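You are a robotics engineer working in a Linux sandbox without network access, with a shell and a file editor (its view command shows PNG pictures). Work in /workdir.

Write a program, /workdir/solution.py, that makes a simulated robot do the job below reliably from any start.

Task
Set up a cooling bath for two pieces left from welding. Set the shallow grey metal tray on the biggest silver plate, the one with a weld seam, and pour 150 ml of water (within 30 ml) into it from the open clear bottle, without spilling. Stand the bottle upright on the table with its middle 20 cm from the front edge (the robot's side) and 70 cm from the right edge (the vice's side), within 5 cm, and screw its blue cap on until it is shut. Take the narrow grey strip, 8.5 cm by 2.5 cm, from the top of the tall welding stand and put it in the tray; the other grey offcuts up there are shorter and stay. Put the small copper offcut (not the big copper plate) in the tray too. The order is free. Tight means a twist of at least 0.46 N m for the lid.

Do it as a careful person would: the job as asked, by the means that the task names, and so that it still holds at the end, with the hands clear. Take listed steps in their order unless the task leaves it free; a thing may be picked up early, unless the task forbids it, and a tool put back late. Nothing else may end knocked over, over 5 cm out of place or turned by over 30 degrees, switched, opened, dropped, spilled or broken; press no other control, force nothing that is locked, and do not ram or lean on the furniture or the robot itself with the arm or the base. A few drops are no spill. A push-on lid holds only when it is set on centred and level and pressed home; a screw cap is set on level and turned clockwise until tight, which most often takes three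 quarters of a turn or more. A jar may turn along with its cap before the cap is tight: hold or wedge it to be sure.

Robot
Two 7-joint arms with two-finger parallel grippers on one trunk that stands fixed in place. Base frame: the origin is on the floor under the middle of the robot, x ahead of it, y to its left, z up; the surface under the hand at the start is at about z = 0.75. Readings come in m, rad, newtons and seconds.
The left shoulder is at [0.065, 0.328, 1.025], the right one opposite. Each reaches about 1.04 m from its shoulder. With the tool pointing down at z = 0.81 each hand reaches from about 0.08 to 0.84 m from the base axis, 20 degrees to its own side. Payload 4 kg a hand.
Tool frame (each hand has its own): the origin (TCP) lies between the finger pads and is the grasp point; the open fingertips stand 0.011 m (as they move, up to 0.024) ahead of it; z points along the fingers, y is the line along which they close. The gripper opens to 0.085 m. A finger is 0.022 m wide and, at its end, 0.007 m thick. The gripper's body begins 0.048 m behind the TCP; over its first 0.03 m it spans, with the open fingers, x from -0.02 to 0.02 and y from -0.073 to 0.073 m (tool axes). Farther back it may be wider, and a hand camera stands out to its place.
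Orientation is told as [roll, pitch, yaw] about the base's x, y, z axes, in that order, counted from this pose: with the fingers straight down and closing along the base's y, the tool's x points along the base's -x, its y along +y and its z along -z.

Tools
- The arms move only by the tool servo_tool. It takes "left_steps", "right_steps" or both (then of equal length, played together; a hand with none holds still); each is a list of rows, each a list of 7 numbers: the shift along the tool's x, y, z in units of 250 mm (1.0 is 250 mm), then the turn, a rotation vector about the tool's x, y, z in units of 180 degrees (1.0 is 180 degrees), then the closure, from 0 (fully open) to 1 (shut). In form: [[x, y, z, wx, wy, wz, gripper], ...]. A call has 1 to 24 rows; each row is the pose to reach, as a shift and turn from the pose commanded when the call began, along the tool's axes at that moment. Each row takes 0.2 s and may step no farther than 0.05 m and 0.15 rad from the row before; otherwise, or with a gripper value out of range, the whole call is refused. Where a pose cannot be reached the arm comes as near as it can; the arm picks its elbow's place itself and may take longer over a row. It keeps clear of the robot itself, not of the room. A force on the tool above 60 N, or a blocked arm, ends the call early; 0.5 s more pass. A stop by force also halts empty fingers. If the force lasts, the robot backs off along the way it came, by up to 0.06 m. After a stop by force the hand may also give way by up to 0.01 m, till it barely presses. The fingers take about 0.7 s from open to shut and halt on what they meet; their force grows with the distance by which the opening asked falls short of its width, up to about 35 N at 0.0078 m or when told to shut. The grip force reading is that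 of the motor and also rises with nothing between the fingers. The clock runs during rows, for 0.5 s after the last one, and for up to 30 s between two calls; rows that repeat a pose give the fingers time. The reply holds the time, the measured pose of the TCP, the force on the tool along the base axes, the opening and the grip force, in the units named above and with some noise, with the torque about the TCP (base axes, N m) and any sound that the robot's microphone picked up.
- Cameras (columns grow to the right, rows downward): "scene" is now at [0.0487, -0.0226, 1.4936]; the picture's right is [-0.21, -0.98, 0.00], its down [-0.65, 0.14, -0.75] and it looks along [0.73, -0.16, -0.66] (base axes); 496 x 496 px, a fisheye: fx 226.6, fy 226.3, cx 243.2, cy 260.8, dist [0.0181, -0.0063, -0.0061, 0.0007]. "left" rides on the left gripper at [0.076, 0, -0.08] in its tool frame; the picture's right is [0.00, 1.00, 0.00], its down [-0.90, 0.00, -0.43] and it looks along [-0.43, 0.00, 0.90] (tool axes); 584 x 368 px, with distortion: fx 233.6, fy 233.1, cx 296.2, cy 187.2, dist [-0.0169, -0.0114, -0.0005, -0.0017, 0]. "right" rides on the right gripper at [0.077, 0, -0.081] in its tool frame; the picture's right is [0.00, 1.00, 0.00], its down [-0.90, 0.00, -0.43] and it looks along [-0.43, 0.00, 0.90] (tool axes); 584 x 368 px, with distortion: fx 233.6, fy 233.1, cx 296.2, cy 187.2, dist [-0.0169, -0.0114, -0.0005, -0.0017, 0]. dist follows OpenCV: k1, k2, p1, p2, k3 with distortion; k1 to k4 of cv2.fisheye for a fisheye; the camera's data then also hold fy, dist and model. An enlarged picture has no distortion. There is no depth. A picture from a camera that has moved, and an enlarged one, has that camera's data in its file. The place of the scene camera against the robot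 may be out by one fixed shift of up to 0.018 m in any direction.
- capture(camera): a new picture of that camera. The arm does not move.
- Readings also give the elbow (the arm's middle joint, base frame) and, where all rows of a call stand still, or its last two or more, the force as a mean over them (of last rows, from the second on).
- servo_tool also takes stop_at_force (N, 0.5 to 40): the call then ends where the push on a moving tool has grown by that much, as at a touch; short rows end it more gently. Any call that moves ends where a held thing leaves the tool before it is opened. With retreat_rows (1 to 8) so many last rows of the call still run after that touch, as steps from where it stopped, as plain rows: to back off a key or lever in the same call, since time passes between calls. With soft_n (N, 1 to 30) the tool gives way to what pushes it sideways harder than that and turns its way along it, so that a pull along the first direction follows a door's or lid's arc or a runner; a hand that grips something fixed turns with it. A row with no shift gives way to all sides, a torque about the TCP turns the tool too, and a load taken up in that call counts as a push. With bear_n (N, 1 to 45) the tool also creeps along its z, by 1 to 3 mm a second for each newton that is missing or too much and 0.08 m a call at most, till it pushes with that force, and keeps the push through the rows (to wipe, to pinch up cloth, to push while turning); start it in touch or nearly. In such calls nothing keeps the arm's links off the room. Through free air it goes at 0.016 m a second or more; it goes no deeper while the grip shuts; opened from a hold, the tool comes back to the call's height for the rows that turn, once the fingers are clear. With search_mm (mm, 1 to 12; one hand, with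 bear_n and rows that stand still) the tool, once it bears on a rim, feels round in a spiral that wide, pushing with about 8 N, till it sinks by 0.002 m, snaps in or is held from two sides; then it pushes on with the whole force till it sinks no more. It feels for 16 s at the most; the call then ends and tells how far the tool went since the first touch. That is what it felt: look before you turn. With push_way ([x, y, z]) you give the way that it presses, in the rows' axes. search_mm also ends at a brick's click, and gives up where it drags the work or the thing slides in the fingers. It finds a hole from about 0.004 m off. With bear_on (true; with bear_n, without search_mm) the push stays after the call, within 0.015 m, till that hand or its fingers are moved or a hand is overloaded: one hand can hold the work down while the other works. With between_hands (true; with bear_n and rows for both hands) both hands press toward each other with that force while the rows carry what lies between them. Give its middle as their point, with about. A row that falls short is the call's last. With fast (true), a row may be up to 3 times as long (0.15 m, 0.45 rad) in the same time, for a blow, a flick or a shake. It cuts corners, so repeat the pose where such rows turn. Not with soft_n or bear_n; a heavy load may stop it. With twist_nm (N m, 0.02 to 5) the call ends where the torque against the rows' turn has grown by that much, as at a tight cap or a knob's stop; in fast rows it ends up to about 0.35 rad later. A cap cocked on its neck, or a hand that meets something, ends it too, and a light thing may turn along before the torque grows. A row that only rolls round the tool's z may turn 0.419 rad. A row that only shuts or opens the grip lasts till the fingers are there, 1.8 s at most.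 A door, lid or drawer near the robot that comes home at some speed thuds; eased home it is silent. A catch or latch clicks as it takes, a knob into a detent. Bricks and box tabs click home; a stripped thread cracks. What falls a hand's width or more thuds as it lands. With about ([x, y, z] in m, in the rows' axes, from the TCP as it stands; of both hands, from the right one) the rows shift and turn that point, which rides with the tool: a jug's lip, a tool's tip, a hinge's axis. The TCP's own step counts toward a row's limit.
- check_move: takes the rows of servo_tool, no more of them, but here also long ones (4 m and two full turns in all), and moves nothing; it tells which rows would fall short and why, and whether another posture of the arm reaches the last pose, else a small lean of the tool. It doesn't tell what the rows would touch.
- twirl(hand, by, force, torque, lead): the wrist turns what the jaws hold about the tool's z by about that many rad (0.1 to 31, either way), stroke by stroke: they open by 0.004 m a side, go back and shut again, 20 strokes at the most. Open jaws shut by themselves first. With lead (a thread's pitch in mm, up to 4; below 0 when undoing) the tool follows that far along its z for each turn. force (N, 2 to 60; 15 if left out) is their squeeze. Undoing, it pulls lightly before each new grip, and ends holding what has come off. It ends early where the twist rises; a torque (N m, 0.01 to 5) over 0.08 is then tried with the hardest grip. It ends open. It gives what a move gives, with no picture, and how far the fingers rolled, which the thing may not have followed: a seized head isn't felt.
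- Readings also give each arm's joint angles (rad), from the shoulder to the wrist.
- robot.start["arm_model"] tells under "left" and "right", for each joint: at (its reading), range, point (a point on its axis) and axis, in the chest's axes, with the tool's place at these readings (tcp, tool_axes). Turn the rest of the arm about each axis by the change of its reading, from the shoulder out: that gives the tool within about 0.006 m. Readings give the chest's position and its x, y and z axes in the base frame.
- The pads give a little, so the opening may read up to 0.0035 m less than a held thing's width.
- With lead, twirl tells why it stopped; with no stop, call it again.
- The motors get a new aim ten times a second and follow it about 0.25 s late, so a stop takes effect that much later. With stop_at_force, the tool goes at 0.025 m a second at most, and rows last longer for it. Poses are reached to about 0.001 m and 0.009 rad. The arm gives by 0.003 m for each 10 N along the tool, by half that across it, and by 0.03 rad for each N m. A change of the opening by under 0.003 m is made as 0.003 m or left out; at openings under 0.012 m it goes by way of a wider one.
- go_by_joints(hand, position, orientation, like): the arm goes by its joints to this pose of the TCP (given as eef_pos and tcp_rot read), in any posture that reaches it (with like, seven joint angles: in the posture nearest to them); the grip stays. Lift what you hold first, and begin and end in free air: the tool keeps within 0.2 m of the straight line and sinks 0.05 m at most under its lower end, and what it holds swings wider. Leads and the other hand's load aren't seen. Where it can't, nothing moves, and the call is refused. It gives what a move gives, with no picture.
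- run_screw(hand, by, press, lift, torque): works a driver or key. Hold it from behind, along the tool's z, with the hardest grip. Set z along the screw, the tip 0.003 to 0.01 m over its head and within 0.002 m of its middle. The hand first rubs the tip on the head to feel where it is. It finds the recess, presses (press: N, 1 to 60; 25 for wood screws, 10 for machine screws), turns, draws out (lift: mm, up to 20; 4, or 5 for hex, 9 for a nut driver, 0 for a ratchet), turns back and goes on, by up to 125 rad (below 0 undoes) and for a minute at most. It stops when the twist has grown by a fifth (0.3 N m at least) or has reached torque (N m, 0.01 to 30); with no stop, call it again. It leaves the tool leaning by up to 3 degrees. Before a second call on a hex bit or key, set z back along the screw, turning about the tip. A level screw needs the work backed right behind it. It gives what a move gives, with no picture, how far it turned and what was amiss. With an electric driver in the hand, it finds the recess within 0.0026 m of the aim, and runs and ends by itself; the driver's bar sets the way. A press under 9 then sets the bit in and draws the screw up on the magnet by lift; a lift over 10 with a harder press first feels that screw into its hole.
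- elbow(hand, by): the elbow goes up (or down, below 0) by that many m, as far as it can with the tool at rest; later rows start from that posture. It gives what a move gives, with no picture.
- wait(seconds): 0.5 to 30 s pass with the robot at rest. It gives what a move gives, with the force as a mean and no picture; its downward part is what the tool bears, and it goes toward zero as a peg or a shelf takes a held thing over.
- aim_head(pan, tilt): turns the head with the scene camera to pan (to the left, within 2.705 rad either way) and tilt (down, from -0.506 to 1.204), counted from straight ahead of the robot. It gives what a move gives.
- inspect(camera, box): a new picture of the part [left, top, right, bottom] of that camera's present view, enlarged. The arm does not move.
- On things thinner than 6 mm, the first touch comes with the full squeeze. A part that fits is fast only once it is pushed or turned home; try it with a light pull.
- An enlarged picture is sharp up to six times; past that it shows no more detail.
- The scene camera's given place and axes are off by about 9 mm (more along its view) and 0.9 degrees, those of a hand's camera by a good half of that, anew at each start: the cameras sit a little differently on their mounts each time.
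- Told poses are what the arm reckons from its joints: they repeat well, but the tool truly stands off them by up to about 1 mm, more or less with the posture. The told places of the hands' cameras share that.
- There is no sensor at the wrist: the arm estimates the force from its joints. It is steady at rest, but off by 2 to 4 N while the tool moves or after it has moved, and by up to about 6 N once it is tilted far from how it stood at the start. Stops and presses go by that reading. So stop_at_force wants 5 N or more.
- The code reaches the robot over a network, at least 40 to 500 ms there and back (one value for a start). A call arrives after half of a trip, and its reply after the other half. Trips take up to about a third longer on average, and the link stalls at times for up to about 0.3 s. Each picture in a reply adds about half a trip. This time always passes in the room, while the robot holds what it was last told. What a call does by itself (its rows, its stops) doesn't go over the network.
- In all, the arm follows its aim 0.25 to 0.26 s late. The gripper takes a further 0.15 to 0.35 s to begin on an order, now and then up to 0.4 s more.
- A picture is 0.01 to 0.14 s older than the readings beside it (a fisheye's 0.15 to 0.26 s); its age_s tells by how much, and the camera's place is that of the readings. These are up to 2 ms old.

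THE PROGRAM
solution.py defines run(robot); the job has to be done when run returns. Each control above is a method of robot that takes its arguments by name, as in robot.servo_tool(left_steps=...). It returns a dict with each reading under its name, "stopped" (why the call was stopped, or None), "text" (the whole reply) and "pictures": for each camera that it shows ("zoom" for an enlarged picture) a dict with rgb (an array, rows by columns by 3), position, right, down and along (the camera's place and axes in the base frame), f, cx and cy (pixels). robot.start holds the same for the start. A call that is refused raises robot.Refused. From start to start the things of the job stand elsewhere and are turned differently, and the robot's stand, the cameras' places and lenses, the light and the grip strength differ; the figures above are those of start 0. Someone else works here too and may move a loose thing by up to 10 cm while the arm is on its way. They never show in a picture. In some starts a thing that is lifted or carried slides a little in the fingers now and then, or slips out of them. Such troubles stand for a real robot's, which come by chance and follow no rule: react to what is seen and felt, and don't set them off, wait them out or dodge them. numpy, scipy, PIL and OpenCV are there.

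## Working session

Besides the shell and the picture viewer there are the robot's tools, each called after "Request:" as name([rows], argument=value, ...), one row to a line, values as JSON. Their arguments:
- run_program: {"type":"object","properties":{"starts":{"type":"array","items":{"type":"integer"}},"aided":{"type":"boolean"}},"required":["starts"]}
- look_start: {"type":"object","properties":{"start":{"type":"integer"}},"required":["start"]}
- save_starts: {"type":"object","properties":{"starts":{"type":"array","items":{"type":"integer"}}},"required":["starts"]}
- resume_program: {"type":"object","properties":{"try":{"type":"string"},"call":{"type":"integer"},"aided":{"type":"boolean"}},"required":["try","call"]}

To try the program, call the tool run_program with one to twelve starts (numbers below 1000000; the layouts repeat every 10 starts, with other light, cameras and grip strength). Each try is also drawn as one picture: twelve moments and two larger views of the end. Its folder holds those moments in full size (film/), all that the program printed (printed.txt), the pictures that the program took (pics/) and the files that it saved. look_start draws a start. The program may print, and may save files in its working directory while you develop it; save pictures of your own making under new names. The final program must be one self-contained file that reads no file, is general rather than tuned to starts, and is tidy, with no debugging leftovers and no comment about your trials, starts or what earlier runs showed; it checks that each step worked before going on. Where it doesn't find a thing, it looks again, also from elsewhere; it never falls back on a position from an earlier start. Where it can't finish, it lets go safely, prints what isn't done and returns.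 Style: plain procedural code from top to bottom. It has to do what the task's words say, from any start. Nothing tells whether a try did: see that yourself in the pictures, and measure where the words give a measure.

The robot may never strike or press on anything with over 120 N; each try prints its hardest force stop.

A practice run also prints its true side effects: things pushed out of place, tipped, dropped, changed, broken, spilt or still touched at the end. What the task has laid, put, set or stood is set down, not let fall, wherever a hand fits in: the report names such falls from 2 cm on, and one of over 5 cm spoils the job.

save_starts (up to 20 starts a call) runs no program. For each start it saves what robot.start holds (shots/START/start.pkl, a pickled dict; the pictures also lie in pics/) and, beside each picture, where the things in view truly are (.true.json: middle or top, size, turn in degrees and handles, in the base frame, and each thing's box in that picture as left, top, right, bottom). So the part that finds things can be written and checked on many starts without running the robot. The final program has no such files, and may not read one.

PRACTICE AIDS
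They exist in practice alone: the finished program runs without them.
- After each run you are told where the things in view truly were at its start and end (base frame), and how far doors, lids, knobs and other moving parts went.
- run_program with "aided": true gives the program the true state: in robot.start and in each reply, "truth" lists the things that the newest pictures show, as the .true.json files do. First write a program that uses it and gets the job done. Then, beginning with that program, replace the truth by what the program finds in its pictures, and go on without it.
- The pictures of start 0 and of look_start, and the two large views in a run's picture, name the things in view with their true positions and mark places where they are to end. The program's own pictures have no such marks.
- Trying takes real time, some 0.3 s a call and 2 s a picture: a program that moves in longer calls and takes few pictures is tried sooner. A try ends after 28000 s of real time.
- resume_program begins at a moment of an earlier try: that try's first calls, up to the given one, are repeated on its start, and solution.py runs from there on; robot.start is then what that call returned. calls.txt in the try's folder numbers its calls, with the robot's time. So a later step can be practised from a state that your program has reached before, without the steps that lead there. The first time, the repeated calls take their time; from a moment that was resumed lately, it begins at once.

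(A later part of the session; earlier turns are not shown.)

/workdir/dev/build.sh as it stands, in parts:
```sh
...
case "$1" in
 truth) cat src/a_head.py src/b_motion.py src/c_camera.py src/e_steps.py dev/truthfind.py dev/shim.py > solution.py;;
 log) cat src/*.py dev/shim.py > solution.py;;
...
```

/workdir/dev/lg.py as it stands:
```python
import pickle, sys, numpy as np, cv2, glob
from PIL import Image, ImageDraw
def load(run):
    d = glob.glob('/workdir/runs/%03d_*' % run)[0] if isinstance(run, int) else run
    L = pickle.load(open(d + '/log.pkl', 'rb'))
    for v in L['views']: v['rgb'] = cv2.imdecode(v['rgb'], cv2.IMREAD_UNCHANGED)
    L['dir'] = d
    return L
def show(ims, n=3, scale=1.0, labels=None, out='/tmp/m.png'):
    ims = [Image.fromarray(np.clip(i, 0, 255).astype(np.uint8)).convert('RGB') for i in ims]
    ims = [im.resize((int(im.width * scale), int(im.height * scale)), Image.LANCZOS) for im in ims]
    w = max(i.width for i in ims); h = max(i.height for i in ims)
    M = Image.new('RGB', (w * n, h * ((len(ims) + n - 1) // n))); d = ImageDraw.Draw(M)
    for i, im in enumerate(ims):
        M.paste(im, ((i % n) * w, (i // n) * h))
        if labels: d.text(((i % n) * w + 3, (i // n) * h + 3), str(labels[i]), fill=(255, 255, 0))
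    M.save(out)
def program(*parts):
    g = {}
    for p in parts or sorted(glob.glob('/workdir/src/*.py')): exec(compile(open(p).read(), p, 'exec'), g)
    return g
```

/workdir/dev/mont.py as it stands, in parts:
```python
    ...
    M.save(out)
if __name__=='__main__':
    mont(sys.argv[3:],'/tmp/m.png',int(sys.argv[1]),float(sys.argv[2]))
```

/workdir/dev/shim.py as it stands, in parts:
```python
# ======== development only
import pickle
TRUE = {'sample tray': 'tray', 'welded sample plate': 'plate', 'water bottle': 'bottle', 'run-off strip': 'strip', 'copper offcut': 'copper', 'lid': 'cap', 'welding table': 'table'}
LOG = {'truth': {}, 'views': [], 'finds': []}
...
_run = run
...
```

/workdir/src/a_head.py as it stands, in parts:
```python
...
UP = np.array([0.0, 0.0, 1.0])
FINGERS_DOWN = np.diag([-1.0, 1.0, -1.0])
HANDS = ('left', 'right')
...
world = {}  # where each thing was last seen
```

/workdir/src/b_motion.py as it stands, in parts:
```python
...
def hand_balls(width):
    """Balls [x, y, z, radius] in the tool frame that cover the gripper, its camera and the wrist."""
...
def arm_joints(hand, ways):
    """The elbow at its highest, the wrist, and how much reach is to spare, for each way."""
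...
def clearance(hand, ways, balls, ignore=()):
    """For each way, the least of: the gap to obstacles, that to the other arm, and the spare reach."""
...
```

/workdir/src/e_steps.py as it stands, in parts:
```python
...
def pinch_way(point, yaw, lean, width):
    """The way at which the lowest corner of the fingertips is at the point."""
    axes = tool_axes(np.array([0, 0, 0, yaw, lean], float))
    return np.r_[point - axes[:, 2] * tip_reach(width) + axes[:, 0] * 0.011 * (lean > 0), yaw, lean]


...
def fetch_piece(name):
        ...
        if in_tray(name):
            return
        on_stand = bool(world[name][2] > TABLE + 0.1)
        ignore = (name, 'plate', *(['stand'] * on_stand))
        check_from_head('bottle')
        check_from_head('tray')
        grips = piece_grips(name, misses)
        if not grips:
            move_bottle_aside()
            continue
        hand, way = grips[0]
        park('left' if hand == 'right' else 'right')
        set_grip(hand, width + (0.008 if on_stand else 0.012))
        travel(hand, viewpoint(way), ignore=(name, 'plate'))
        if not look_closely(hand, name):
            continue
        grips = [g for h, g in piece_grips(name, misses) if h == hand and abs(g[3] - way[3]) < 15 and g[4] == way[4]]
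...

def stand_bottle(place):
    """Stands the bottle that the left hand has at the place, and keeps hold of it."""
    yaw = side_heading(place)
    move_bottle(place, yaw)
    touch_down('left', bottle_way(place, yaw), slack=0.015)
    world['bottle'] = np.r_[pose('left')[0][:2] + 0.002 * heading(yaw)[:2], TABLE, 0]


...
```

Request:
run_program(starts=[0,2,3], aided=true)

```text
start 0: the program ran to its end; ended at 380 s after 182 calls; force stops 0; side effects: none; picture: runs/009_start0/film.png
truly, at the start (base frame, m): sample tray middle [0.374, 0.015, 0.765], turned -153.0 degrees; welded sample plate middle [0.542, -0.24, 0.753], turned -111.0 degrees; water bottle middle [0.356, -0.188, 0.859], turned 102.0 degrees; welding table middle [0.947, -0.126, 0.375], turned -90.0 degrees; run-off strip middle [0.622, 0.297, 1.161], turned -90.0 degrees; copper offcut middle [0.233, -0.048, 0.752], turned -21.0 degrees; stainless shim middle [0.617, 0.375, 1.161], turned -76.0 degrees; air valve middle [0.44, 0.441, 0.814], turned to 0.0 degrees (shut 0.0, open 90.0); steel offcut middle [0.715, 0.307, 1.162], turned -86.0 degrees; lid middle [0.42, -0.32, 0.758], turned -90.0 degrees; jig lever middle [0.33, 0.551, 0.819], turned to 0.0 degrees (shut 0.0, open 90.0); steel offcut middle [0.775, 0.314, 1.161], turned -88.0 degrees; scouring pad middle [0.56, -0.39, 0.761]
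truly, at the end (base frame, m): sample tray middle [0.543, -0.24, 0.771], turned -111.0 degrees; welded sample plate middle [0.542, -0.24, 0.753], turned -111.0 degrees; water bottle middle [0.401, -0.2, 0.859], turned 101.0 degrees; welding table middle [0.947, -0.126, 0.375], turned -90.0 degrees; lid middle [0.401, -0.2, 0.964], turned -50.0 degrees; 3 mm test coupon middle [0.6, -0.005, 0.751], turned -88.0 degrees; marker pen middle [0.54, -0.57, 0.759], turned -75.0 degrees; scouring pad middle [0.56, -0.39, 0.761]; 3 mm test coupon middle [0.6, 0.065, 0.751], turned -93.0 degrees; 3 mm test coupon middle [0.6, 0.135, 0.751], turned -89.0 degrees; steel block middle [0.66, -0.39, 0.775], turned -85.0 degrees
truly, parts that move: air valve turns from 0 (shut) to 90 (open) degrees: 0 at the start, 0 to 0 on the way, 0 at the end; jig lever turns from 0 (shut) to 90 (open) degrees: 0 at the start, 0 to 0 on the way, 0 at the end; vice screw handle turns from 0 (shut) to 2448 (open) degrees: 0 at the start, 0 to 0 on the way, 0 at the end; vice jaw slides from 0 (shut) to 34 (open) mm: 0 at the start, 0 to 0 on the way, 0 at the end
3661  
   truth 313.0 cap [0.421, -0.32, 0.787] -90.0 0
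165 313.0 servo r 5 [0.4205, -0.32, 0.8056] [45.2  0.2] w 0.0373 Fz -0.7 q [-0.3, 0.6, -0.4, 2.1, 0.4, 0.6, 0.3] ez 1.3809  
>> seat_cap []
   truth 319.1 cap [0.402, -0.235, 1.009] -45.0 0
166 319.1 servo r 24 [0.4018, -0.2344, 1.0278] [89.9 -0.1] w 0.0373 Fz -0.8 q [-0.4, 0.2, -0.8, 1.7, 0.2, 1.3, 1.1] ez 1.4359  
   truth 325.4 cap [0.367, -0.194, 1.01] -145.0 0
168 325.4 servo r 23 [0.367, -0.1937, 1.0283] [-10.   -0.1] w 0.0373 Fz 0.2 q [-0.4, 0.2, -0.9, 1.8, 0.2, 1.2, -0.8] ez 1.4399  
   truth 328.4 cap [0.401, -0.201, 0.985] -145.0 0
170 328.4 servo r 5 [0.4008, -0.2009, 1.0035] [-10.  -0.] w 0.0373 Fz -0.8 q [-0.4, 0.3, -0.9, 1.8, 0.2, 1.2, -0.8] ez 1.4291  
   truth 329.8 cap [0.401, -0.201, 0.98] -145.0 0
172 329.8 servo r 1 [0.401, -0.2007, 0.9995] [-9.9  0. ] w 0.0373 Fz -0.7 q [-0.3, 0.3, -0.9, 1.8, 0.3, 1.2, -0.8] ez 1.428  
   truth 332.8 cap [0.401, -0.2, 0.967] -145.0 0
173 332.8 servo r 11 [0.4012, -0.2006, 0.9851] [-10.   0.] w 0.0373 Fz -0.5 q [-0.3, 0.3, -0.9, 1.8, 0.3, 1.1, -0.8] ez 1.426 stopped in row 11 (right hand): the force on the tool changed by as much as 
cap touch -0.00040000000000006697
174 334.4 servo r 4 [0.4012, -0.2006, 0.985] [-10.    0.1] w 0.0373 Fz 6.7 q [-0.3, 0.3, -0.9, 1.8, 0.3, 1.1, -0.8] ez 1.426  
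175 336.9 servo r 6 [0.4012, -0.2007, 0.9845] [-53.2   0. ] w 0.0373 Fz 6.7 q [-0.2, 0.3, -0.7, 1.8, 0.2, 1.1, -1.5] ez 1.4311  
   truth 365.8 cap [0.401, -0.199, 0.964] -50.0 0
176 365.8 twirl r 0 [0.4012, -0.2002, 0.9833] [-41.4  -0.2] w 0.0553 Fz 0.3 q [-0.0, 0.2, -0.5, 1.8, 0.1, 1.1, -1.2] ez 1.434 the twist at the wrist rose to the torque asked for ['fingers rolled: 3.857', 'strokes: 3']
177 367.2 servo r 1 [0.4012, -0.2002, 0.9833] [-41.4  -0.2] w 0.0605 Fz 0.0 q [-0.0, 0.2, -0.5, 1.8, 0.1, 1.1, -1.2] ez 1.434  
178 368.8 servo r 4 [0.401, -0.2007, 1.0437] [-41.4  -0.2] w 0.0605 Fz 0.3 q [-0.0, 0.2, -0.5, 1.7, 0.1, 1.3, -1.2] ez 1.439  
179 372.1 servo r 8 [0.3802, -0.499, 1.1] [-0.   0.2] w 0.0605 Fz -1.0 q [-0.7, 0.1, -0.2, 1.6, 0.0, 1.5, 0.5] ez 1.4421  
>> leave_bottle []
180 373.4 servo l 1 [0.4008, -0.1975, 0.8451] [-94.9  81. ] w 0.0851 Fz 1.0 q [0.6, 1.1, 0.0, 1.9, 1.1, -1.4, -0.1] ez 1.2039  
181 376.6 servo l 12 [0.4072, -0.1223, 0.845] [-94.8  81. ] w 0.0851 Fz -0.8 q [0.4, 1.1, 0.1, 2.0, 1.3, -1.5, -0.1] ez 1.2068  
182 379.4 servo l 6 [0.4063, -0.1222, 1.0539] [-94.8  81.1] w 0.0851 Fz -0.4 q [0.4, 0.6, 0.1, 2.0, 1.4, -1.3, -0.5] ez 1.371

start 2: the program crashed; ended at 59 s after 33 calls; force stops 0; side effects: none; picture: runs/009_start2/film.png
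truly, at the start (base frame, m): sample tray middle [0.373, 0.271, 0.765], turned 2.0 degrees; welded sample plate middle [0.564, -0.179, 0.753], turned -3.0 degrees; water bottle middle [0.344, 0.033, 0.859], turned 4.0 degrees; welding table middle [0.947, -0.076, 0.375], turned -90.0 degrees; run-off strip middle [0.622, 0.347, 1.161], turned -90.0 degrees; copper offcut middle [0.319, -0.071, 0.752], turned -34.0 degrees; stainless shim middle [0.617, 0.425, 1.161], turned -76.0 degrees; steel offcut middle [0.715, 0.357, 1.162], turned -86.0 degrees; air valve middle [0.44, 0.491, 0.814], turned to 0.0 degrees (shut 0.0, open 90.0); lid middle [0.42, -0.27, 0.758], turned -90.0 degrees; steel offcut middle [0.775, 0.364, 1.161], turned -88.0 degrees; jig lever middle [0.33, 0.601, 0.819], turned to 0.0 degrees (shut 0.0, open 90.0); scouring pad middle [0.56, -0.34, 0.761]; marker pen middle [0.54, -0.52, 0.759], turned -75.0 degrees
truly, at the end (base frame, m): sample tray middle [0.373, 0.271, 0.765], turned 2.0 degrees; welded sample plate middle [0.564, -0.179, 0.753], turned -3.0 degrees; water bottle middle [0.344, 0.033, 0.859], turned 4.0 degrees; welding table middle [0.947, -0.076, 0.375], turned -90.0 degrees; run-off strip middle [0.622, 0.347, 1.161], turned -90.0 degrees; copper offcut middle [0.319, -0.071, 0.752], turned -34.0 degrees; stainless shim middle [0.617, 0.425, 1.161], turned -76.0 degrees; steel offcut middle [0.715, 0.357, 1.162], turned -86.0 degrees; steel offcut middle [0.775, 0.364, 1.161], turned -88.0 degrees; steel offcut middle [0.859, 0.352, 1.161], turned -92.0 degrees; steel offcut middle [0.857, 0.378, 1.161], turned -87.0 degrees; marker pen middle [0.54, -0.52, 0.759], turned -75.0 degrees; lid middle [0.42, -0.27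, 0.758], turned -90.0 degrees; scouring pad middle [0.56, -0.34, 0.761]; vice screw handle middle [0.534, -0.779, 0.816], turned to 0.0 degrees (shut 0.0, open 2448.0); vice jaw middle [0.603, -0.76, 0.822], slid to 0.0 (shut 0.0, open 0.034)
truly, parts that move: air valve turns from 0 (shut) to 90 (open) degrees: 0 at the start, 0 to 0 on the way, 0 at the end; jig lever turns from 0 (shut) to 90 (open) degrees: 0 at the start, 0 to 0 on the way, 0 at the end; vice screw handle turns from 0 (shut) to 2448 (open) degrees: 0 at the start, 0 to 0 on the way, 0 at the end; vice jaw slides from 0 (shut) to 34 (open) mm: 0 at the start, 0 to 0 on the way, 0 at the end
 
7 26.2 aim_h r 0 [0.3793, -0.5001, 1.0994] [-0.  -0.1] w 0.0852 Fz -1.1 q [-0.2, 0.1, 0.3, 1.6, -0.0, 1.5, 0.5] ez 1.443  
13 28.6 servo l 6 [0.3604, 0.1799, 1.0796] [-19.9  19.8] w 0.0852 Fz 0.1 q [0.4, -0.2, -0.1, 2.0, 0.0, 1.0, -0.2] ez 1.439  
15 31.9 servo l 13 [0.4205, 0.0802, 1.051] [-110.1   15. ] w 0.0852 Fz 0.0 q [0.4, 0.3, 0.0, 1.5, -0.3, 1.3, 1.6] ez 1.428  
17 37.4 servo l 23 [0.3299, 0.1495, 1.0498] [50.1  4.8] w 0.0852 Fz -1.3 q [0.7, 0.0, 0.1, 1.8, 0.1, 1.3, -1.6] ez 1.4451  
19 39.7 servo l 8 [0.3594, 0.4011, 1.1395] [-0.1  0.1] w 0.0852 Fz -1.2 q [1.3, -0.2, 1.3, 1.6, 0.2, 1.6, -0.0] ez 1.4371  
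20 41.9 servo r 8 [0.4206, -0.5499, 1.0598] [-49.9  24.8] w 0.0852 Fz 0.0 q [-0.1, 0.0, 0.3, 1.9, 0.2, 0.9, -0.6] ez 1.446  
22 45.2 servo r 9 [0.5003, -0.2011, 1.0505] [ 9.8 20. ] w 0.0852 Fz -0.2 q [0.2, 0.1, -0.1, 1.8, 0.1, 0.9, -0.2] ez 1.4421  
24 48.9 servo r 15 [0.38, -0.1198, 1.0488] [109.9  14.8] w 0.0852 Fz -1.1 q [0.1, 0.2, -0.4, 1.7, -0.2, 1.3, 1.6] ez 1.4391  
26 53.7 servo r 16 [0.3816, -0.4987, 1.1009] [0.2 0. ] w 0.0852 Fz 0.3 q [-0.4, 0.1, 0.1, 1.6, -0.0, 1.5, 0.5] ez 1.443  
>> find_strip_on_stand []
27 55.6 servo l 6 [0.5053, 0.4076, 1.2857] [ 0.  41.9] w 0.0852 Fz -1.9 q [1.1, -0.4, 0.9, 1.5, 0.4, 1.1, -0.2] ez 1.4211  
29 57.0 servo l 3 [0.5155, 0.2993, 1.2836] [20.2 38.5] w 0.0852 Fz -1.1 q [1.0, -0.1, 0.6, 1.4, 0.5, 1.3, -0.7] ez 1.4449  
>> fetch_piece ['strip']
33 59.0 servo l 1 [0.5161, 0.2981, 1.2835] [19.9 38.4] w 0.0343 Fz -0.8 q [1.0, -0.1, 0.6, 1.4, 0.5, 1.3, -0.7] ez 1.4449  
Traceback (most recent call last):
  File "solution.py", line 1128, in run
    try: _run(robot)
         ~~~~^^^^^^^
  File "solution.py", line 1049, in run
    fetch_piece('strip')
    ~~~~~~~~~~~^^^^^^^^^
  File "solution.py", line 1121, in g
    print('>>', name, [x for x in a if isinstance(x, (str, int, float))]); return f(*a, **k)
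                                                                                  ~^^^^^^^^^
  File "solution.py", line 656, in fetch_piece
    travel(hand, viewpoint(way), ignore=(name, 'plate'))
    ~~~~~~^^^^^^^^^^^^^^^^^^^^^^^^^^^^^^^^^^^^^^^^^^^^^^
  File "solution.py", line 319, in travel
    raise RuntimeError('the %s hand has no free way' % hand)
RuntimeError: the left hand has no free way

start 3: the program ran to its end; ended at 359 s after 189 calls; force stops 0; side effects: none; picture: runs/009_start3/film.png
truly, at the start (base frame, m): sample tray middle [0.284, 0.214, 0.765], turned -165.0 degrees; welded sample plate middle [0.649, -0.229, 0.753], turned 155.0 degrees; water bottle middle [0.408, -0.153, 0.859], turned 16.0 degrees; welding table middle [0.947, -0.176, 0.375], turned -90.0 degrees; run-off strip middle [0.622, 0.247, 1.161], turned -90.0 degrees; copper offcut middle [0.428, 0.072, 0.752], turned 59.0 degrees; stainless shim middle [0.617, 0.325, 1.161], turned -76.0 degrees; air valve middle [0.44, 0.391, 0.814], turned to 0.0 degrees (shut 0.0, open 90.0); steel offcut middle [0.715, 0.257, 1.162], turned -86.0 degrees; jig lever middle [0.33, 0.501, 0.819], turned to 0.0 degrees (shut 0.0, open 90.0); lid middle [0.42, -0.37, 0.758], turned -90.0 degrees; steel offcut middle [0.775, 0.264, 1.161], turned -88.0 degrees; scouring pad middle [0.56, -0.44, 0.761]
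truly, at the end (base frame, m): sample tray middle [0.65, -0.23, 0.771], turned 155.0 degrees; water bottle middle [0.4, -0.246, 0.859], turned 11.0 degrees; welding table middle [0.947, -0.176, 0.375], turned -90.0 degrees; copper offcut middle [0.642, -0.249, 0.764], turned 65.0 degrees; lid middle [0.4, -0.246, 0.964], turned 50.0 degrees; 3 mm test coupon middle [0.6, -0.055, 0.751], turned -88.0 degrees; scouring pad middle [0.56, -0.44, 0.761]; marker pen middle [0.54, -0.62, 0.759], turned -75.0 degrees; 3 mm test coupon middle [0.6, 0.015, 0.751], turned -93.0 degrees; steel block middle [0.66, -0.44, 0.775], turned -85.0 degrees; 3 mm test coupon middle [0.6, 0.085, 0.751], turned -89.0 degrees
truly, parts that move: air valve turns from 0 (shut) to 90 (open) degrees: 0 at the start, 0 to 0 on the way, 0 at the end; jig lever turns from 0 (shut) to 90 (open) degrees: 0 at the start, 0 to 0 on the way, 0 at the end; vice screw handle turns from 0 (shut) to 2448 (open) degrees: 0 at the start, 0 to 0 on the way, 0 at the end; vice jaw slides from 0 (shut) to 34 (open) mm: 0 at the start, 0 to 0 on the way, 0 at the end
-9.9  0.1] w 0.0372 Fz 0.2 q [-0.7, 0.2, -1.1, 1.8, 0.2, 1.2, -0.6] ez 1.4409  
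   truth 308.7 cap [0.399, -0.249, 0.985] -39.0 0
174 308.7 servo r 5 [0.3987, -0.249, 1.0039] [-9.9 -0. ] w 0.0372 Fz 1.0 q [-0.6, 0.3, -1.1, 1.8, 0.3, 1.2, -0.7] ez 1.4288  
   truth 309.7 cap [0.399, -0.249, 0.981] -39.0 0
176 309.7 servo r 1 [0.3997, -0.2487, 0.9992] [-9.9 -0. ] w 0.0372 Fz 1.1 q [-0.6, 0.3, -1.1, 1.8, 0.3, 1.2, -0.7] ez 1.428  
177 310.6 servo r 1 [0.4006, -0.2487, 1.0006] [-10.4  -0.1] w 0.0372 Fz 1.1 q [-0.6, 0.3, -1.1, 1.8, 0.3, 1.2, -0.7] ez 1.428  
178 311.4 servo r 1 [0.3996, -0.2499, 0.9994] [-9.9 -0. ] w 0.0372 Fz -0.2 q [-0.6, 0.3, -1.1, 1.8, 0.3, 1.2, -0.7] ez 1.4279  
179 312.2 servo r 1 [0.3997, -0.2487, 1.0004] [-9.9 -0. ] w 0.0372 Fz 1.2 q [-0.6, 0.3, -1.1, 1.8, 0.3, 1.2, -0.7] ez 1.4281  
   truth 315.1 cap [0.4, -0.249, 0.967] -39.0 0
180 315.1 servo r 11 [0.4001, -0.249, 0.9851] [-9.9  0. ] w 0.0372 Fz 0.2 q [-0.6, 0.3, -1.0, 1.9, 0.3, 1.1, -0.7] ez 1.4261 stopped in row 11 (right hand): the force on the tool changed by as much as 
cap touch -0.0008000000000000229
181 316.5 servo r 4 [0.3999, -0.2487, 0.9851] [-9.9  0.1] w 0.0372 Fz 5.3 q [-0.6, 0.3, -1.0, 1.9, 0.3, 1.1, -0.7] ez 1.4261  
182 318.3 servo r 6 [0.4, -0.2486, 0.9847] [-53.1   0.2] w 0.0372 Fz 4.2 q [-0.4, 0.3, -0.8, 1.9, 0.2, 1.1, -1.4] ez 1.4331  
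   truth 347.1 cap [0.4, -0.249, 0.964] 50.0 1
183 347.1 twirl r 0 [0.3996, -0.2486, 0.9828] [-46.1  -0.1] w 0.0552 Fz 0.4 q [-0.2, 0.2, -0.6, 1.9, 0.1, 1.1, -1.2] ez 1.437 the twist at the wrist rose to the torque asked for ['fingers rolled: 3.857', 'strokes: 3']
184 348.4 servo r 1 [0.3996, -0.2486, 0.9828] [-46.1  -0.1] w 0.0604 Fz 0.5 q [-0.2, 0.2, -0.6, 1.9, 0.1, 1.1, -1.2] ez 1.437  
185 349.9 servo r 4 [0.3996, -0.2483, 1.0432] [-46.1  -0.1] w 0.0604 Fz 0.4 q [-0.2, 0.1, -0.5, 1.7, 0.1, 1.3, -1.1] ez 1.441  
186 352.9 servo r 7 [0.3808, -0.4989, 1.0992] [-0.1 -0.3] w 0.0604 Fz 0.2 q [-1.2, 0.2, -0.9, 1.5, 0.2, 1.5, 0.3] ez 1.437  
>> leave_bottle []
   truth 354.1 bottle [0.4, -0.246, 0.859] 11.0 0
   truth 354.1 cap [0.4, -0.246, 0.964] 50.0 0
187 354.1 servo l 1 [0.4009, -0.2474, 0.8449] [-94.8  81. ] w 0.0853 Fz 0.3 q [0.4, 1.2, -0.4, 1.7, 1.2, -1.0, -0.1] ez 1.177  
188 357.1 servo l 12 [0.4074, -0.1727, 0.8448] [-94.8  81. ] w 0.0853 Fz -0.5 q [0.2, 1.2, -0.4, 1.9, 1.3, -1.1, -0.0] ez 1.1859  
189 358.9 servo l 6 [0.4063, -0.1729, 1.055] [-94.8  80.8] w 0.0853 Fz -1.8 q [0.2, 0.7, -0.5, 1.9, 1.4, -1.0, -0.5] ez 1.352
```

```bash
cd /workdir; grep -n "truth\|>>" runs/009_start3/printed.txt | cut -c1-100 | sed -n 1,50p; grep -h "truth.*bottle" runs/009_start0/printed.txt | head -5; python - <<'E'
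import sys; sys.path.insert(0,'dev')
from lg import *
g=program(); globals().update({k:v for k,v in g.items() if k not in('load',)})
world['table']=np.array([.2005,-.8495,.75,0]); 
for w in ([0.516,0.298,1.2835,19.9,38.4],[0.587,0.347,1.261,0,20],[0.587,0.347,1.261,180,20]):
    w=np.array(w); print(arm_joints('left',w[None]), clearance('left',w,hand_balls(.034),('arm',)))
E
```

```text
1:>> survey []
17:>> find_strip_on_stand []
20:>> fetch_piece ['strip']
31:>> lay_in_tray ['left', 'strip', True]
32:   truth 75.4 strip [0.622, 0.247, 1.211] -90.0 0
34:   truth 78.6 strip [0.452, 0.185, 1.211] -90.0 0
36:   truth 84.3 strip [0.302, 0.156, 0.934] 158.0 0
38:   truth 87.4 strip [0.289, 0.193, 0.805] 105.0 0
40:   truth 89.2 strip [0.289, 0.193, 0.768] 106.0 0
42:   truth 91.7 strip [0.289, 0.193, 0.755] 106.0 0
46:>> fetch_piece ['copper']
58:>> lay_in_tray ['left', 'copper', False]
59:   truth 116.7 copper [0.428, 0.072, 0.801] 59.0 0
61:   truth 120.1 copper [0.289, 0.194, 0.804] 105.0 0
63:   truth 121.9 copper [0.29, 0.194, 0.77] 105.0 0
65:   truth 124.2 copper [0.29, 0.194, 0.758] 105.0 0
70:>> move_tray []
77:>> set_tray_down ['right', 90]
78:   truth 145.7 tray [0.286, 0.214, 0.799] -165.0 1
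79:   truth 145.7 strip [0.29, 0.193, 0.789] 105.0 1
80:   truth 145.7 copper [0.292, 0.193, 0.792] 105.0 1
82:   truth 151.5 tray [0.548, -0.018, 0.798] 170.0 1
83:   truth 151.5 strip [0.543, -0.039, 0.789] 80.0 1
84:   truth 151.5 copper [0.545, -0.039, 0.792] 79.0 1
86:   truth 155.5 tray [0.648, -0.23, 0.798] 155.0 1
87:   truth 155.5 strip [0.638, -0.249, 0.789] 65.0 1
88:   truth 155.5 copper [0.64, -0.249, 0.792] 65.0 1
90:   truth 156.6 tray [0.649, -0.229, 0.782] 155.0 1
91:   truth 156.6 strip [0.639, -0.248, 0.772] 65.0 1
92:   truth 156.6 copper [0.641, -0.249, 0.775] 65.0 1
94:   truth 159.1 tray [0.65, -0.229, 0.771] 155.0 0
95:   truth 159.1 strip [0.64, -0.248, 0.761] 65.0 0
96:   truth 159.1 copper [0.642, -0.248, 0.764] 65.0 0
100:>> take_bottle []
113:>> pour []
114:   truth 190.9 bottle [0.407, -0.154, 0.887] 15.0 0
116:   truth 194.6 bottle [0.502, -0.241, 0.887] 25.0 0
118:   truth 195.6 bottle [0.502, -0.243, 0.89] 26.0 0
121:   truth 201.2 bottle [0.507, -0.243, 0.897] 26.0 20
124:   truth 208.5 bottle [0.496, -0.243, 0.897] 27.0 20
127:   truth 214.5 bottle [0.502, -0.243, 0.89] 25.0 0
129:   truth 219.3 bottle [0.514, -0.242, 0.875] 38.0 55
131:   truth 224.7 bottle [0.515, -0.243, 0.865] 50.0 69
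133:   truth 230.3 bottle [0.516, -0.242, 0.861] 76.0 83
135:   truth 233.1 bottle [0.516, -0.242, 0.86] 92.0 89
138:   truth 246.3 bottle [0.506, -0.242, 0.897] 26.0 21
140:   truth 248.6 bottle [0.502, -0.242, 0.889] 25.0 0
143:   truth 254.4 bottle [0.506, -0.243, 0.897] 26.0 20
146:   truth 261.7 bottle [0.497, -0.243, 0.897] 26.0 20
149:   truth 267.7 bottle [0.501, -0.243, 0.889] 25.0 0
   truth 209.6 bottle [0.357, -0.188, 0.888] 102.0 1
   truth 213.1 bottle [0.399, -0.265, 0.887] 117.0 1
   truth 214.5 bottle [0.397, -0.266, 0.89] 117.0 0
   truth 220.7 bottle [0.403, -0.266, 0.897] 117.0 21
   truth 228.5 bottle [0.393, -0.267, 0.897] 116.0 20
(array([[0.04918132, 0.33382174, 1.44584362]]), array([[0.33552611, 0.23266937, 1.52566128]]), array([0.12564404])) [0.07459017]
(array([[0.19459937, 0.33543106, 1.42386653]]), array([[0.48131578, 0.347     , 1.55136502]]), array([0.05056978])) [0.04522566]
(array([[0.38357136, 0.33869425, 1.29419692]]), array([[0.69268422, 0.347     , 1.55136502]]), array([-0.23231853])) [-0.23231853]
```

```bash
cd /workdir; python - <<'E'
s=open('dev/shim.py').read()
s=s.replace("import pickle\n","import pickle, builtins\nOUT = open('log.txt', 'w')\ndef print(*a): builtins.print(*a, file=OUT, flush=True)\n")
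s=s.replace("""    try: _run(robot)
""","""    try: _run(robot)
    except Exception as e:
        import traceback; print(traceback.format_exc()); builtins.print('CRASH', repr(e))
""")
open('dev/shim.py','w').write(s)
E
python - <<'E'
import pickle
s=pickle.load(open('/workdir/shots/2/start.pkl','rb'))
print(s.keys()); print({k:(v if k!='rgb' else v.shape) for k,v in s['pictures']['left'].items()})
import json,glob
print(glob.glob('/workdir/shots/2/*/*'))
t=json.load(open(glob.glob('/workdir/shots/2/pics/*scene*.true.json')[0])); print(t if isinstance(t,list) else t.keys()) if 0 else print(str(t)[:900])
E
grep -n "w 0.0" runs/009_start3/printed.txt | sed -n 1,3p >/dev/null; cat runs/009_start3/calls.txt | head -20; ls -la --time-style=full-iso runs/009*/printed.txt runs/009*/solution.py
```

```text
dict_keys(['stopped', 'text', 'clock', 'left_eef_pos', 'left_tcp_rot', 'left_force', 'left_moment', 'left_grip_width', 'left_grasp_force', 'left_joint angles', 'left_elbow', 'right_eef_pos', 'right_tcp_rot', 'right_force', 'right_moment', 'right_grip_width', 'right_grasp_force', 'right_joint angles', 'right_elbow', 'chest position', 'chest axes', 'head pan, tilt', 'pictures', 'arm_model'])
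{'position': array([0.2974, 0.335 , 1.2108]), 'right': array([2.2e-03, 1.0e+00, 2.0e-04]), 'down': array([ 0.9021, -0.002 ,  0.4314]), 'along': array([ 4.314e-01, -7.000e-04, -9.021e-01]), 'f': 233.6, 'cx': 296.2, 'cy': 187.2, 'fy': 233.1, 'dist': array([-0.0169, -0.0114, -0.0005, -0.0017,  0.    ]), 'model': 'radial', 'age_s': 0.018, 'rgb': (368, 584, 3)}
['/workdir/shots/2/pics/000_scene.png', '/workdir/shots/2/pics/000_left.json', '/workdir/shots/2/pics/000_left.png', '/workdir/shots/2/pics/000_scene.json', '/workdir/shots/2/pics/000_scene.true.json', '/workdir/shots/2/pics/000_right.true.json', '/workdir/shots/2/pics/000_right.png', '/workdir/shots/2/pics/000_left.true.json', '/workdir/shots/2/pics/000_right.json']
{'time_s': 0.0, 'things': [{'name': 'sample tray', 'centre': [0.373, 0.271, 0.765], 'size': [0.16, 0.13, 0.03], 'yaw': 2.0, 'tilt': 0, 'foot_top_z': [0.75, 0.78], 'box': [132, 333, 182, 384]}, {'name': 'welded sample plate', 'centre': [0.564, -0.179, 0.753], 'size': [0.16, 0.11, 0.006], 'yaw': -3.0, 'tilt': 0, 'foot_top_z': [0.75, 0.756], 'box': [263, 299, 296, 332]}, {'name': 'water bottle', 'centre': [0.344, 0.033, 0.859], 'size': [0.08, 0.08, 0.218], 'yaw': 4.0, 'tilt': 0, 'foot_top_z': [0.75, 0.968], 'box': [208, 333, 237, 380]}, {'name': 'welding table', 'centre': [0.947, -0.076, 0.375], 'size': [1.547, 1.493, 0.75], 'yaw': -90.0, 'tilt': 0, 'foot_top_z': [0.0, 0.75], 'box': [41, 211, 443, 396]}, {'name': 'run-off strip', 'centre': [0.622, 0.347, 1.161], 'size': [0.026, 0.085, 0.002], 'yaw': -90.0, 'tilt': 0, 'foot_top_z': [1.16, 1.162], 'box': [112, 215, 129, 231]}, {'name': 'coppe
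1 2.2 s servo_tool
2 11.6 s go_by_joints
3 13.0 s servo_tool
4 14.8 s servo_tool
5 23.3 s go_by_joints
6 25.6 s servo_tool
7 27.0 s aim_head
8 27.1 s capture
9 27.3 s capture
10 27.5 s capture
11 27.7 s inspect
12 27.9 s inspect
13 29.8 s servo_tool
14 29.9 s capture
15 33.2 s servo_tool
16 33.3 s capture
17 38.6 s servo_tool
18 38.8 s capture
19 41.5 s servo_tool
20 44.5 s servo_tool
-rw-r--r-- 1 agent agent 18860 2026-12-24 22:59:56.810656380 +0000 runs/009_start0/printed.txt
-rw-r--r-- 1 agent agent 50830 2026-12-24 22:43:10.708440931 +0000 runs/009_start0/solution.py
-rw-r--r-- 1 agent agent  3243 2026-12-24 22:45:06.614618833 +0000 runs/009_start2/printed.txt
-rw-r--r-- 1 agent agent 50830 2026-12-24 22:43:10.649964899 +0000 runs/009_start2/solution.py
-rw-r--r-- 1 agent agent 19731 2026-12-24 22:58:10.350651890 +0000 runs/009_start3/printed.txt
-rw-r--r-- 1 agent agent 50830 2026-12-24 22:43:10.788342688 +0000 runs/009_start3/solution.py
```

```bash
cd /workdir; cat > dev/fake.py <<'E'
"""Kinematic stand-in for the robot: tests planning and control flow with true places."""
import sys, json, pickle, time, traceback, numpy as np
sys.path.insert(0, '/workdir/dev')
from scipy.spatial.transform import Rotation as Rot
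from lg import program
NAMES = {'sample tray': 'tray', 'welded sample plate': 'plate', 'water bottle': 'bottle', 'run-off strip': 'strip', 'copper offcut': 'copper', 'lid': 'cap', 'welding table': 'table'}
def layout(n):
    T = {}
    for c in ('scene', 'left', 'right'):
        for t in json.load(open('/workdir/shots/%d/pics/000_%s.true.json' % (n, c)))['things']:
            if t['name'] in NAMES:
                T[NAMES[t['name']]] = np.array([*t['centre'][:2], t['centre'][2] - t['size'][2] / 2, t['yaw'] + (90 if t['size'][1] > t['size'][0] else 0)], float)
    T['table'] = np.array([T['table'][0] - 1.493 / 2, T['table'][1] - 1.547 / 2, .75, 0])
    T.setdefault('cap', T['table'] + [.22, .58, 0, 0]); T.setdefault('strip', T['table'] + [.422, 1.197, .41, 0])
    return T
class Fake:
    class Refused(Exception): pass
    def __init__(s, g, n, T, verbose):
        s.g, s.T, s.v = g, T, verbose; s.start = pickle.load(open('/workdir/shots/%d/start.pkl' % n, 'rb')); s.t = 0; s.n = 0
        s.P = {h: np.array(s.start[h + '_eef_pos']) for h in g['HANDS']}
        s.R = {h: Rot.from_euler('xyz', s.start[h + '_tcp_rot']).as_matrix() @ g['FINGERS_DOWN'] for h in g['HANDS']}
        s.w = {h: .085 for h in g['HANDS']}; s.held = {h: None for h in g['HANDS']}; s.notes = []
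    def reply(s, stopped=None):
        r = {'stopped': stopped, 'text': '', 'clock': s.t, 'pictures': {}}; s.n += 1
        for h in s.P:
            r[h + '_eef_pos'] = s.P[h].copy(); r[h + '_tcp_rot'] = Rot.from_matrix(s.R[h] @ s.g['FINGERS_DOWN']).as_euler('xyz'); r[h + '_grip_width'] = s.w[h]
            r[h + '_force'] = [0, 0, 0]
            a = s.R[h]; way = np.r_[s.P[h], np.degrees(np.arctan2(a[0, 1], -a[1, 1])), np.degrees(np.arctan2(a[2, 0], -a[2, 2]))]
            r[h + '_elbow'] = s.g['arm_joints'](h, way[None])[0][0]
        return r
    def floor(s, p, skip=()):
        z = 1.16 if p[2] > 1.15 and p[0] > s.T['table'][0] + .35 and 1.17 < p[1] - s.T['table'][1] < 1.345 else .75
        for n, top in (('plate', .006), ('tray', .003)):
            if n in skip: continue
            o = p[:3] - s.T[n][:3]; L, W, _ = s.g['SIZE'][n]
            if abs(o @ s.g['heading'](s.T[n][3])) < L / 2 and abs(o @ s.g['heading'](s.T[n][3] + 90)) < W / 2: z = max(z, s.T[n][2] + top)
        return z
    def yaw(s, h): return np.degrees(np.arctan2(s.R[h][0, 1], -s.R[h][1, 1]))
    def ride(s, h):
        for n, (o, y) in (s.held[h] or {}).items():
            s.T[n] = np.r_[s.P[h] + s.R[h] @ o, s.yaw(h) + y]
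    def servo_tool(s, left_steps=None, right_steps=None, stop_at_force=None, **k):
        for h, rows in (('left', left_steps), ('right', right_steps)):
            if rows is None: continue
            assert 1 <= len(rows) <= 24
            P0, R0 = s.P[h].copy(), s.R[h].copy(); s.t += .7
            for r in rows:
                P, R = P0 + R0 @ np.array(r[:3]) * .25, R0 @ Rot.from_rotvec(np.array(r[3:6]) * np.pi).as_matrix()
                assert np.linalg.norm(P - s.P[h]) <= .05 and Rot.from_matrix(R.T @ s.R[h]).magnitude() <= .15, 'row too long'
                s.P[h], s.R[h] = P, R; s.t += .2; s.ride(h); s.grip(h, .085 * (1 - r[6]))
                tip = P + R[:, 2] * s.g['tip_reach'](s.w[h]) - .011 * abs(R[2, 0]) * np.array([0, 0, 1])
                sink = s.floor(tip + [0, 0, .02], ('tray',) if 'tray' in (s.held[h] or {}) else ()) - tip[2]
                if s.held[h]:
                    n = next(iter(s.held[h]))
                    if abs(R[2, 1]) < .1:
                        f = s.floor(s.T[n][:3] + [0, 0, .02], (n,))
                        if n == 'cap' and s.g['apart'](s.T['cap'], s.T['bottle']) < .01: f = .75 + .209
                        sink = max(sink, f - s.T[n][2])
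                if sink > 1e-4:
                    s.P[h] = s.P[h] + [0, 0, sink]; s.ride(h)
                    if not stop_at_force and sink > .001 and 'bear_n' not in k: s.notes.append('crash %s' % np.round(P, 3))
                    return s.reply('force')
        return s.reply()
    def grip(s, h, w):
        if s.held[h] and w > s.w[h] + .002:
            for n in s.held[h]:
                if n != 'cap' and abs(s.T[n][2] - s.floor(s.T[n][:3] + [0, 0, .01], (n, 'tray') if n in ('tray', 'bottle') else ())) > .008: s.notes.append('dropped ' + n)
            s.held[h] = None
        if s.held[h]: return
        if w < s.w[h]:
            for n, width, near, dz in (('strip', .026, .035, .02), ('copper', .026, .02, .02), ('cap', .0373, .01, .025), ('tray', .003, .085, .034), ('bottle', .078, .01, .095)):
                if w < width <= s.w[h] and s.g['apart'](s.P[h], s.T[n]) < near + .012 * (n in ('strip', 'copper')) and abs(s.P[h][2] - s.T[n][2] - dz) < .012:
                    names = [n] + [m for m in ('strip', 'copper') if n == 'tray' and s.g['apart'](s.T[m], s.T['tray']) < .06] + ['cap'] * bool(n == 'bottle' and s.T['cap'][2] > .9)
                    s.held[h] = {m: (s.R[h].T @ (s.T[m][:3] - s.P[h]), s.T[m][3] - s.yaw(h)) for m in names}; w = width; break
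        s.w[h] = w
    def go_by_joints(s, hand, position, orientation, like=None):
        s.P[hand] = np.array(position); s.R[hand] = Rot.from_euler('xyz', orientation).as_matrix() @ s.g['FINGERS_DOWN']; s.t += 9; return s.reply()
    def capture(s, camera):
        return {'pictures': {camera: s.start['pictures'][camera]}}
    def inspect(s, camera, box):
        p = dict(s.start['pictures'][camera]); p.pop('dist'); return {'pictures': {'zoom': p}}
    def twirl(s, **k):
        s.held['right'] = None; s.w['right'] = .055; s.t += 30; r = s.reply('the twist at the wrist rose to the torque asked for'); r['fingers rolled'] = 3.9; return r
    def wait(s, seconds): s.t += seconds; return s.reply()
    def aim_head(s, **k): return s.reply()
    def elbow(s, **k): return s.reply()
def trial(n, move=None, verbose=False):
    g = program(*['/workdir/src/' + f for f in ('a_head.py', 'b_motion.py', 'c_camera.py', 'e_steps.py')]); T = layout(n)
    if move: move(T)
    robot = Fake(g, n, T, verbose); said = []
    g.update(calibrate=lambda v: None, find_table=lambda v: T['table'].copy(), find=lambda name, views, near=None, **k: T[name].copy(),
             find_ring=lambda v, near: T['bottle'][:3] + [0, 0, .198], cap_in_hand=lambda v: T['cap'][:3] - robot.P['right'],
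             bottle_in_hand=lambda v: T['bottle'][:3].copy(), pour_measured=lambda *a: None, print=lambda *a: said.append(' '.join(map(str, a))))
    exec(open('/workdir/dev/fake_extra.py').read(), g, dict(g=g, T=T, robot=robot))
    steps = []
    for name in ('move_bottle_aside', 'set_tray_down', 'lay_in_tray', 'search', 'stand_bottle'):
        if name in g:
            def wrapper(*a, f=g[name], name=name, **k):
                steps.append(name[:8] + ''.join(' ' + x[0] for x in a if isinstance(x, str))); return f(*a, **k)
            g[name] = wrapper
    t = time.time(); err = ''
    try: g['run'](robot)
    except Exception as e:
        tb = traceback.extract_tb(sys.exc_info()[2]); err = repr(e) + ' ' + '>'.join('%s:%d' % (f.name, f.lineno) for f in tb[2:] if f.name != 'wrapper')
    ap = g['apart']; goal = T['table'] + [.2, .7, 0, 0]
    ok = ap(T['tray'], T['plate']) < .02 and ap(T['strip'], T['tray']) < .04 and ap(T['copper'], T['tray']) < .04 and ap(T['strip'], T['copper']) > .03 and ap(T['bottle'], goal) < .035 and ap(T['cap'], T['bottle']) < .005
    return ok and not err and not robot.notes, '%d calls %d s cpu %.0f %s %s %s %s' % (robot.n, robot.t, time.time() - t, steps, robot.notes, err, [x for x in said if 'cap touch' not in x])
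def shifter(seed):
    def move(T):
        r = np.random.default_rng(seed); g = program('/workdir/src/a_head.py', '/workdir/src/b_motion.py')
        name = ['tray', 'bottle', 'copper', 'cap', 'plate'][seed % 5]; rad = dict(tray=.1, bottle=.04, copper=.033, cap=.02, plate=.095)
        for _ in range(200):
            a = r.uniform(0, 360); p = T[name] + np.r_[g['heading'](a) * r.uniform(.05, .1), r.uniform(-20, 20)]; c = p - T['table']
            if all(g['apart'](p, T[m]) > rad[m] + rad[name] for m in rad if m != name) and c[0] > rad[name] and not (c[0] > .32 - rad[name] and c[1] < .545 + rad[name]) and c[0] < .57 - rad[name] and not (c[0] > .345 - rad[name] and c[1] > 1.165 - rad[name]) and c[1] < 1.28 - rad[name]:
                T[name] = p; break
    return move
def job(a):
    n, seed = a; ok, text = trial(n, None if seed is None else shifter(seed)); return a, ok, text
if __name__ == '__main__':
    from multiprocessing import Pool
    jobs = [(n, None) for n in range(10)] if len(sys.argv) < 2 else [(s // 5 % 10, s) for s in range(int(sys.argv[1]), int(sys.argv[2]))]
    bad = 0
    with Pool(2) as p:
        for a, ok, text in p.imap(job, jobs):
            bad += not ok
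            if not ok or len(jobs) <= 10: print(a, ['tray', 'bottle', 'copper', 'cap', 'plate'][a[1] % 5] if a[1] is not None else '', ok, text, flush=True)
    print('bad', bad, 'of', len(jobs))
E
touch dev/fake_extra.py; OMP_NUM_THREADS=1 python dev/fake.py
```

```text
(0, None)  True 95 calls 240 s cpu 2 ['lay_in_t l s', 'lay_in_t l c', 'set_tray r', 'stand_bo'] []  []
(1, None)  True 96 calls 252 s cpu 3 ['lay_in_t l s', 'lay_in_t l c', 'set_tray r', 'stand_bo'] []  []
(2, None)  False 18 calls 54 s cpu 1 [] [] RuntimeError('the left hand has no free way') fetch_piece:197>travel:268 []
(3, None)  False 96 calls 250 s cpu 3 ['lay_in_t l s', 'lay_in_t l c', 'set_tray r', 'stand_bo'] []  []
(4, None)  True 97 calls 252 s cpu 3 ['lay_in_t l s', 'lay_in_t r c', 'set_tray r', 'stand_bo'] []  []
(5, None)  False 18 calls 54 s cpu 1 [] [] RuntimeError('the left hand has no free way') fetch_piece:197>travel:268 []
(6, None)  True 97 calls 253 s cpu 5 ['lay_in_t l s', 'lay_in_t l c', 'set_tray r', 'stand_bo'] []  []
(7, None)  False 17 calls 53 s cpu 0 ['move_bot'] [] RuntimeError('no room') fetch_piece:192>move_bottle_aside:465 []
(8, None)  False 18 calls 54 s cpu 1 [] [] RuntimeError('the left hand has no free way') fetch_piece:197>travel:268 []
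(9, None)  True 96 calls 253 s cpu 6 ['lay_in_t l s', 'lay_in_t l c', 'set_tray r', 'stand_bo'] []  []
bad 5 of 10
```

```bash
cd /workdir; cat > /tmp/t.py <<'E'
import sys; sys.path.insert(0,'dev')
import fake, numpy as np
from lg import program
for n in range(10):
    T=fake.layout(n); print(n,{k:np.round(v,3).tolist() for k,v in T.items() if k not in('cap','strip')})
for n in (2,7):
    g=program(); T=fake.layout(n); g['world'].update(T)
    g['state'].update(now=fake.Fake(g,n,T,0).reply(), load={'left':np.zeros((0,4)),'right':np.zeros((0,4))})
    for h,w in g['piece_grips']('strip',0): print(n,h,np.round(w,3), g['clearance'](h,g['viewpoint'](w),g['hand_balls'](.034),('arm',)))
    for lean in (0,10,20,30,40):
        w=g['pinch_way'](T['strip'][:3]-[.018,0,0],0,lean,.026); print(lean, g['approach_gap']('left',w,.038,('strip','plate','arm','stand')), g['drop_way']('left','strip',w))
E
python /tmp/t.py
```

```text
0 {'tray': [0.374, 0.015, 0.75, -153.0], 'plate': [0.542, -0.24, 0.75, -111.0], 'bottle': [0.356, -0.188, 0.75, 102.0], 'table': [0.2, -0.9, 0.75, 0.0], 'copper': [0.233, -0.048, 0.75, 69.0]}
1 {'tray': [0.331, 0.083, 0.75, 64.0], 'plate': [0.695, -0.24, 0.75, 89.0], 'bottle': [0.39, -0.207, 0.75, -127.0], 'table': [0.25, -0.9, 0.75, 0.0], 'copper': [0.282, -0.067, 0.75, 78.0]}
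2 {'tray': [0.373, 0.271, 0.75, 2.0], 'plate': [0.564, -0.179, 0.75, -3.0], 'bottle': [0.344, 0.033, 0.75, 4.0], 'table': [0.2, -0.849, 0.75, 0.0], 'copper': [0.319, -0.071, 0.75, 56.0]}
3 {'tray': [0.284, 0.214, 0.75, -165.0], 'plate': [0.649, -0.229, 0.75, 155.0], 'bottle': [0.408, -0.153, 0.75, 16.0], 'table': [0.2, -0.95, 0.75, 0.0], 'copper': [0.428, 0.072, 0.75, 149.0]}
4 {'tray': [0.271, 0.131, 0.75, 52.0], 'plate': [0.673, -0.181, 0.75, 100.0], 'bottle': [0.243, -0.073, 0.75, 21.0], 'table': [0.2, -0.9, 0.75, 0.0], 'copper': [0.357, -0.322, 0.75, 99.0]}
5 {'tray': [0.287, 0.083, 0.75, 152.0], 'plate': [0.652, -0.192, 0.75, 84.0], 'bottle': [0.459, -0.098, 0.75, -99.0], 'table': [0.2, -0.95, 0.75, 0.0], 'copper': [0.231, -0.152, 0.75, 114.0]}
6 {'tray': [0.425, 0.283, 0.75, 17.0], 'plate': [0.651, -0.136, 0.75, 83.0], 'bottle': [0.452, -0.023, 0.75, 168.0], 'table': [0.2, -0.849, 0.75, 0.0], 'copper': [0.263, -0.108, 0.75, -88.0]}
7 {'tray': [0.39, 0.253, 0.75, -31.0], 'plate': [0.609, -0.144, 0.75, 29.0], 'bottle': [0.442, -0.023, 0.75, -8.0], 'table': [0.25, -0.9, 0.75, 0.0], 'copper': [0.276, -0.237, 0.75, 36.0]}
8 {'tray': [0.316, 0.179, 0.75, 126.0], 'plate': [0.529, -0.193, 0.75, -89.0], 'bottle': [0.265, -0.069, 0.75, -24.0], 'table': [0.2, -0.849, 0.75, 0.0], 'copper': [0.227, -0.166, 0.75, -52.0]}
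9 {'tray': [0.34, 0.175, 0.75, 133.0], 'plate': [0.663, -0.213, 0.75, -173.0], 'bottle': [0.452, -0.018, 0.75, -56.0], 'table': [0.25, -0.9, 0.75, 0.0], 'copper': [0.308, -0.143, 0.75, 0.0]}
2 left [ 0.611  0.347  1.186  0.    10.   ] [-0.0071667]
0 -0.08160893180248002 (array([0.35574385, 0.2493846 , 0.7774358 , 2.        , 0.        ]), np.float64(0.0726301776660888))
10 0.02076945480362457 (array([ 0.36232949,  0.24961458,  0.7789747 ,  2.        , 10.        ]), np.float64(0.028360020541444812))
20 0.07066866168844442 (None, -1.0)
30 0.12195828431819065 (None, -1.0)
40 0.17200394108960584 (None, -1.0)
0 -0.09505536482182482 (array([  0.36375519,   0.24427017,   0.7774358 , -31.        ,
         0.        ]), np.float64(0.07824528842742207))
10 -0.04327472808194841 (array([  0.36940362,   0.24087625,   0.7789747 , -31.        ,
        10.        ]), np.float64(0.03669912446573675))
20 0.03690510364185572 (None, -1.0)
30 0.0896536941846665 (None, -1.0)
40 0.14531446154880323 (None, -1.0)
```

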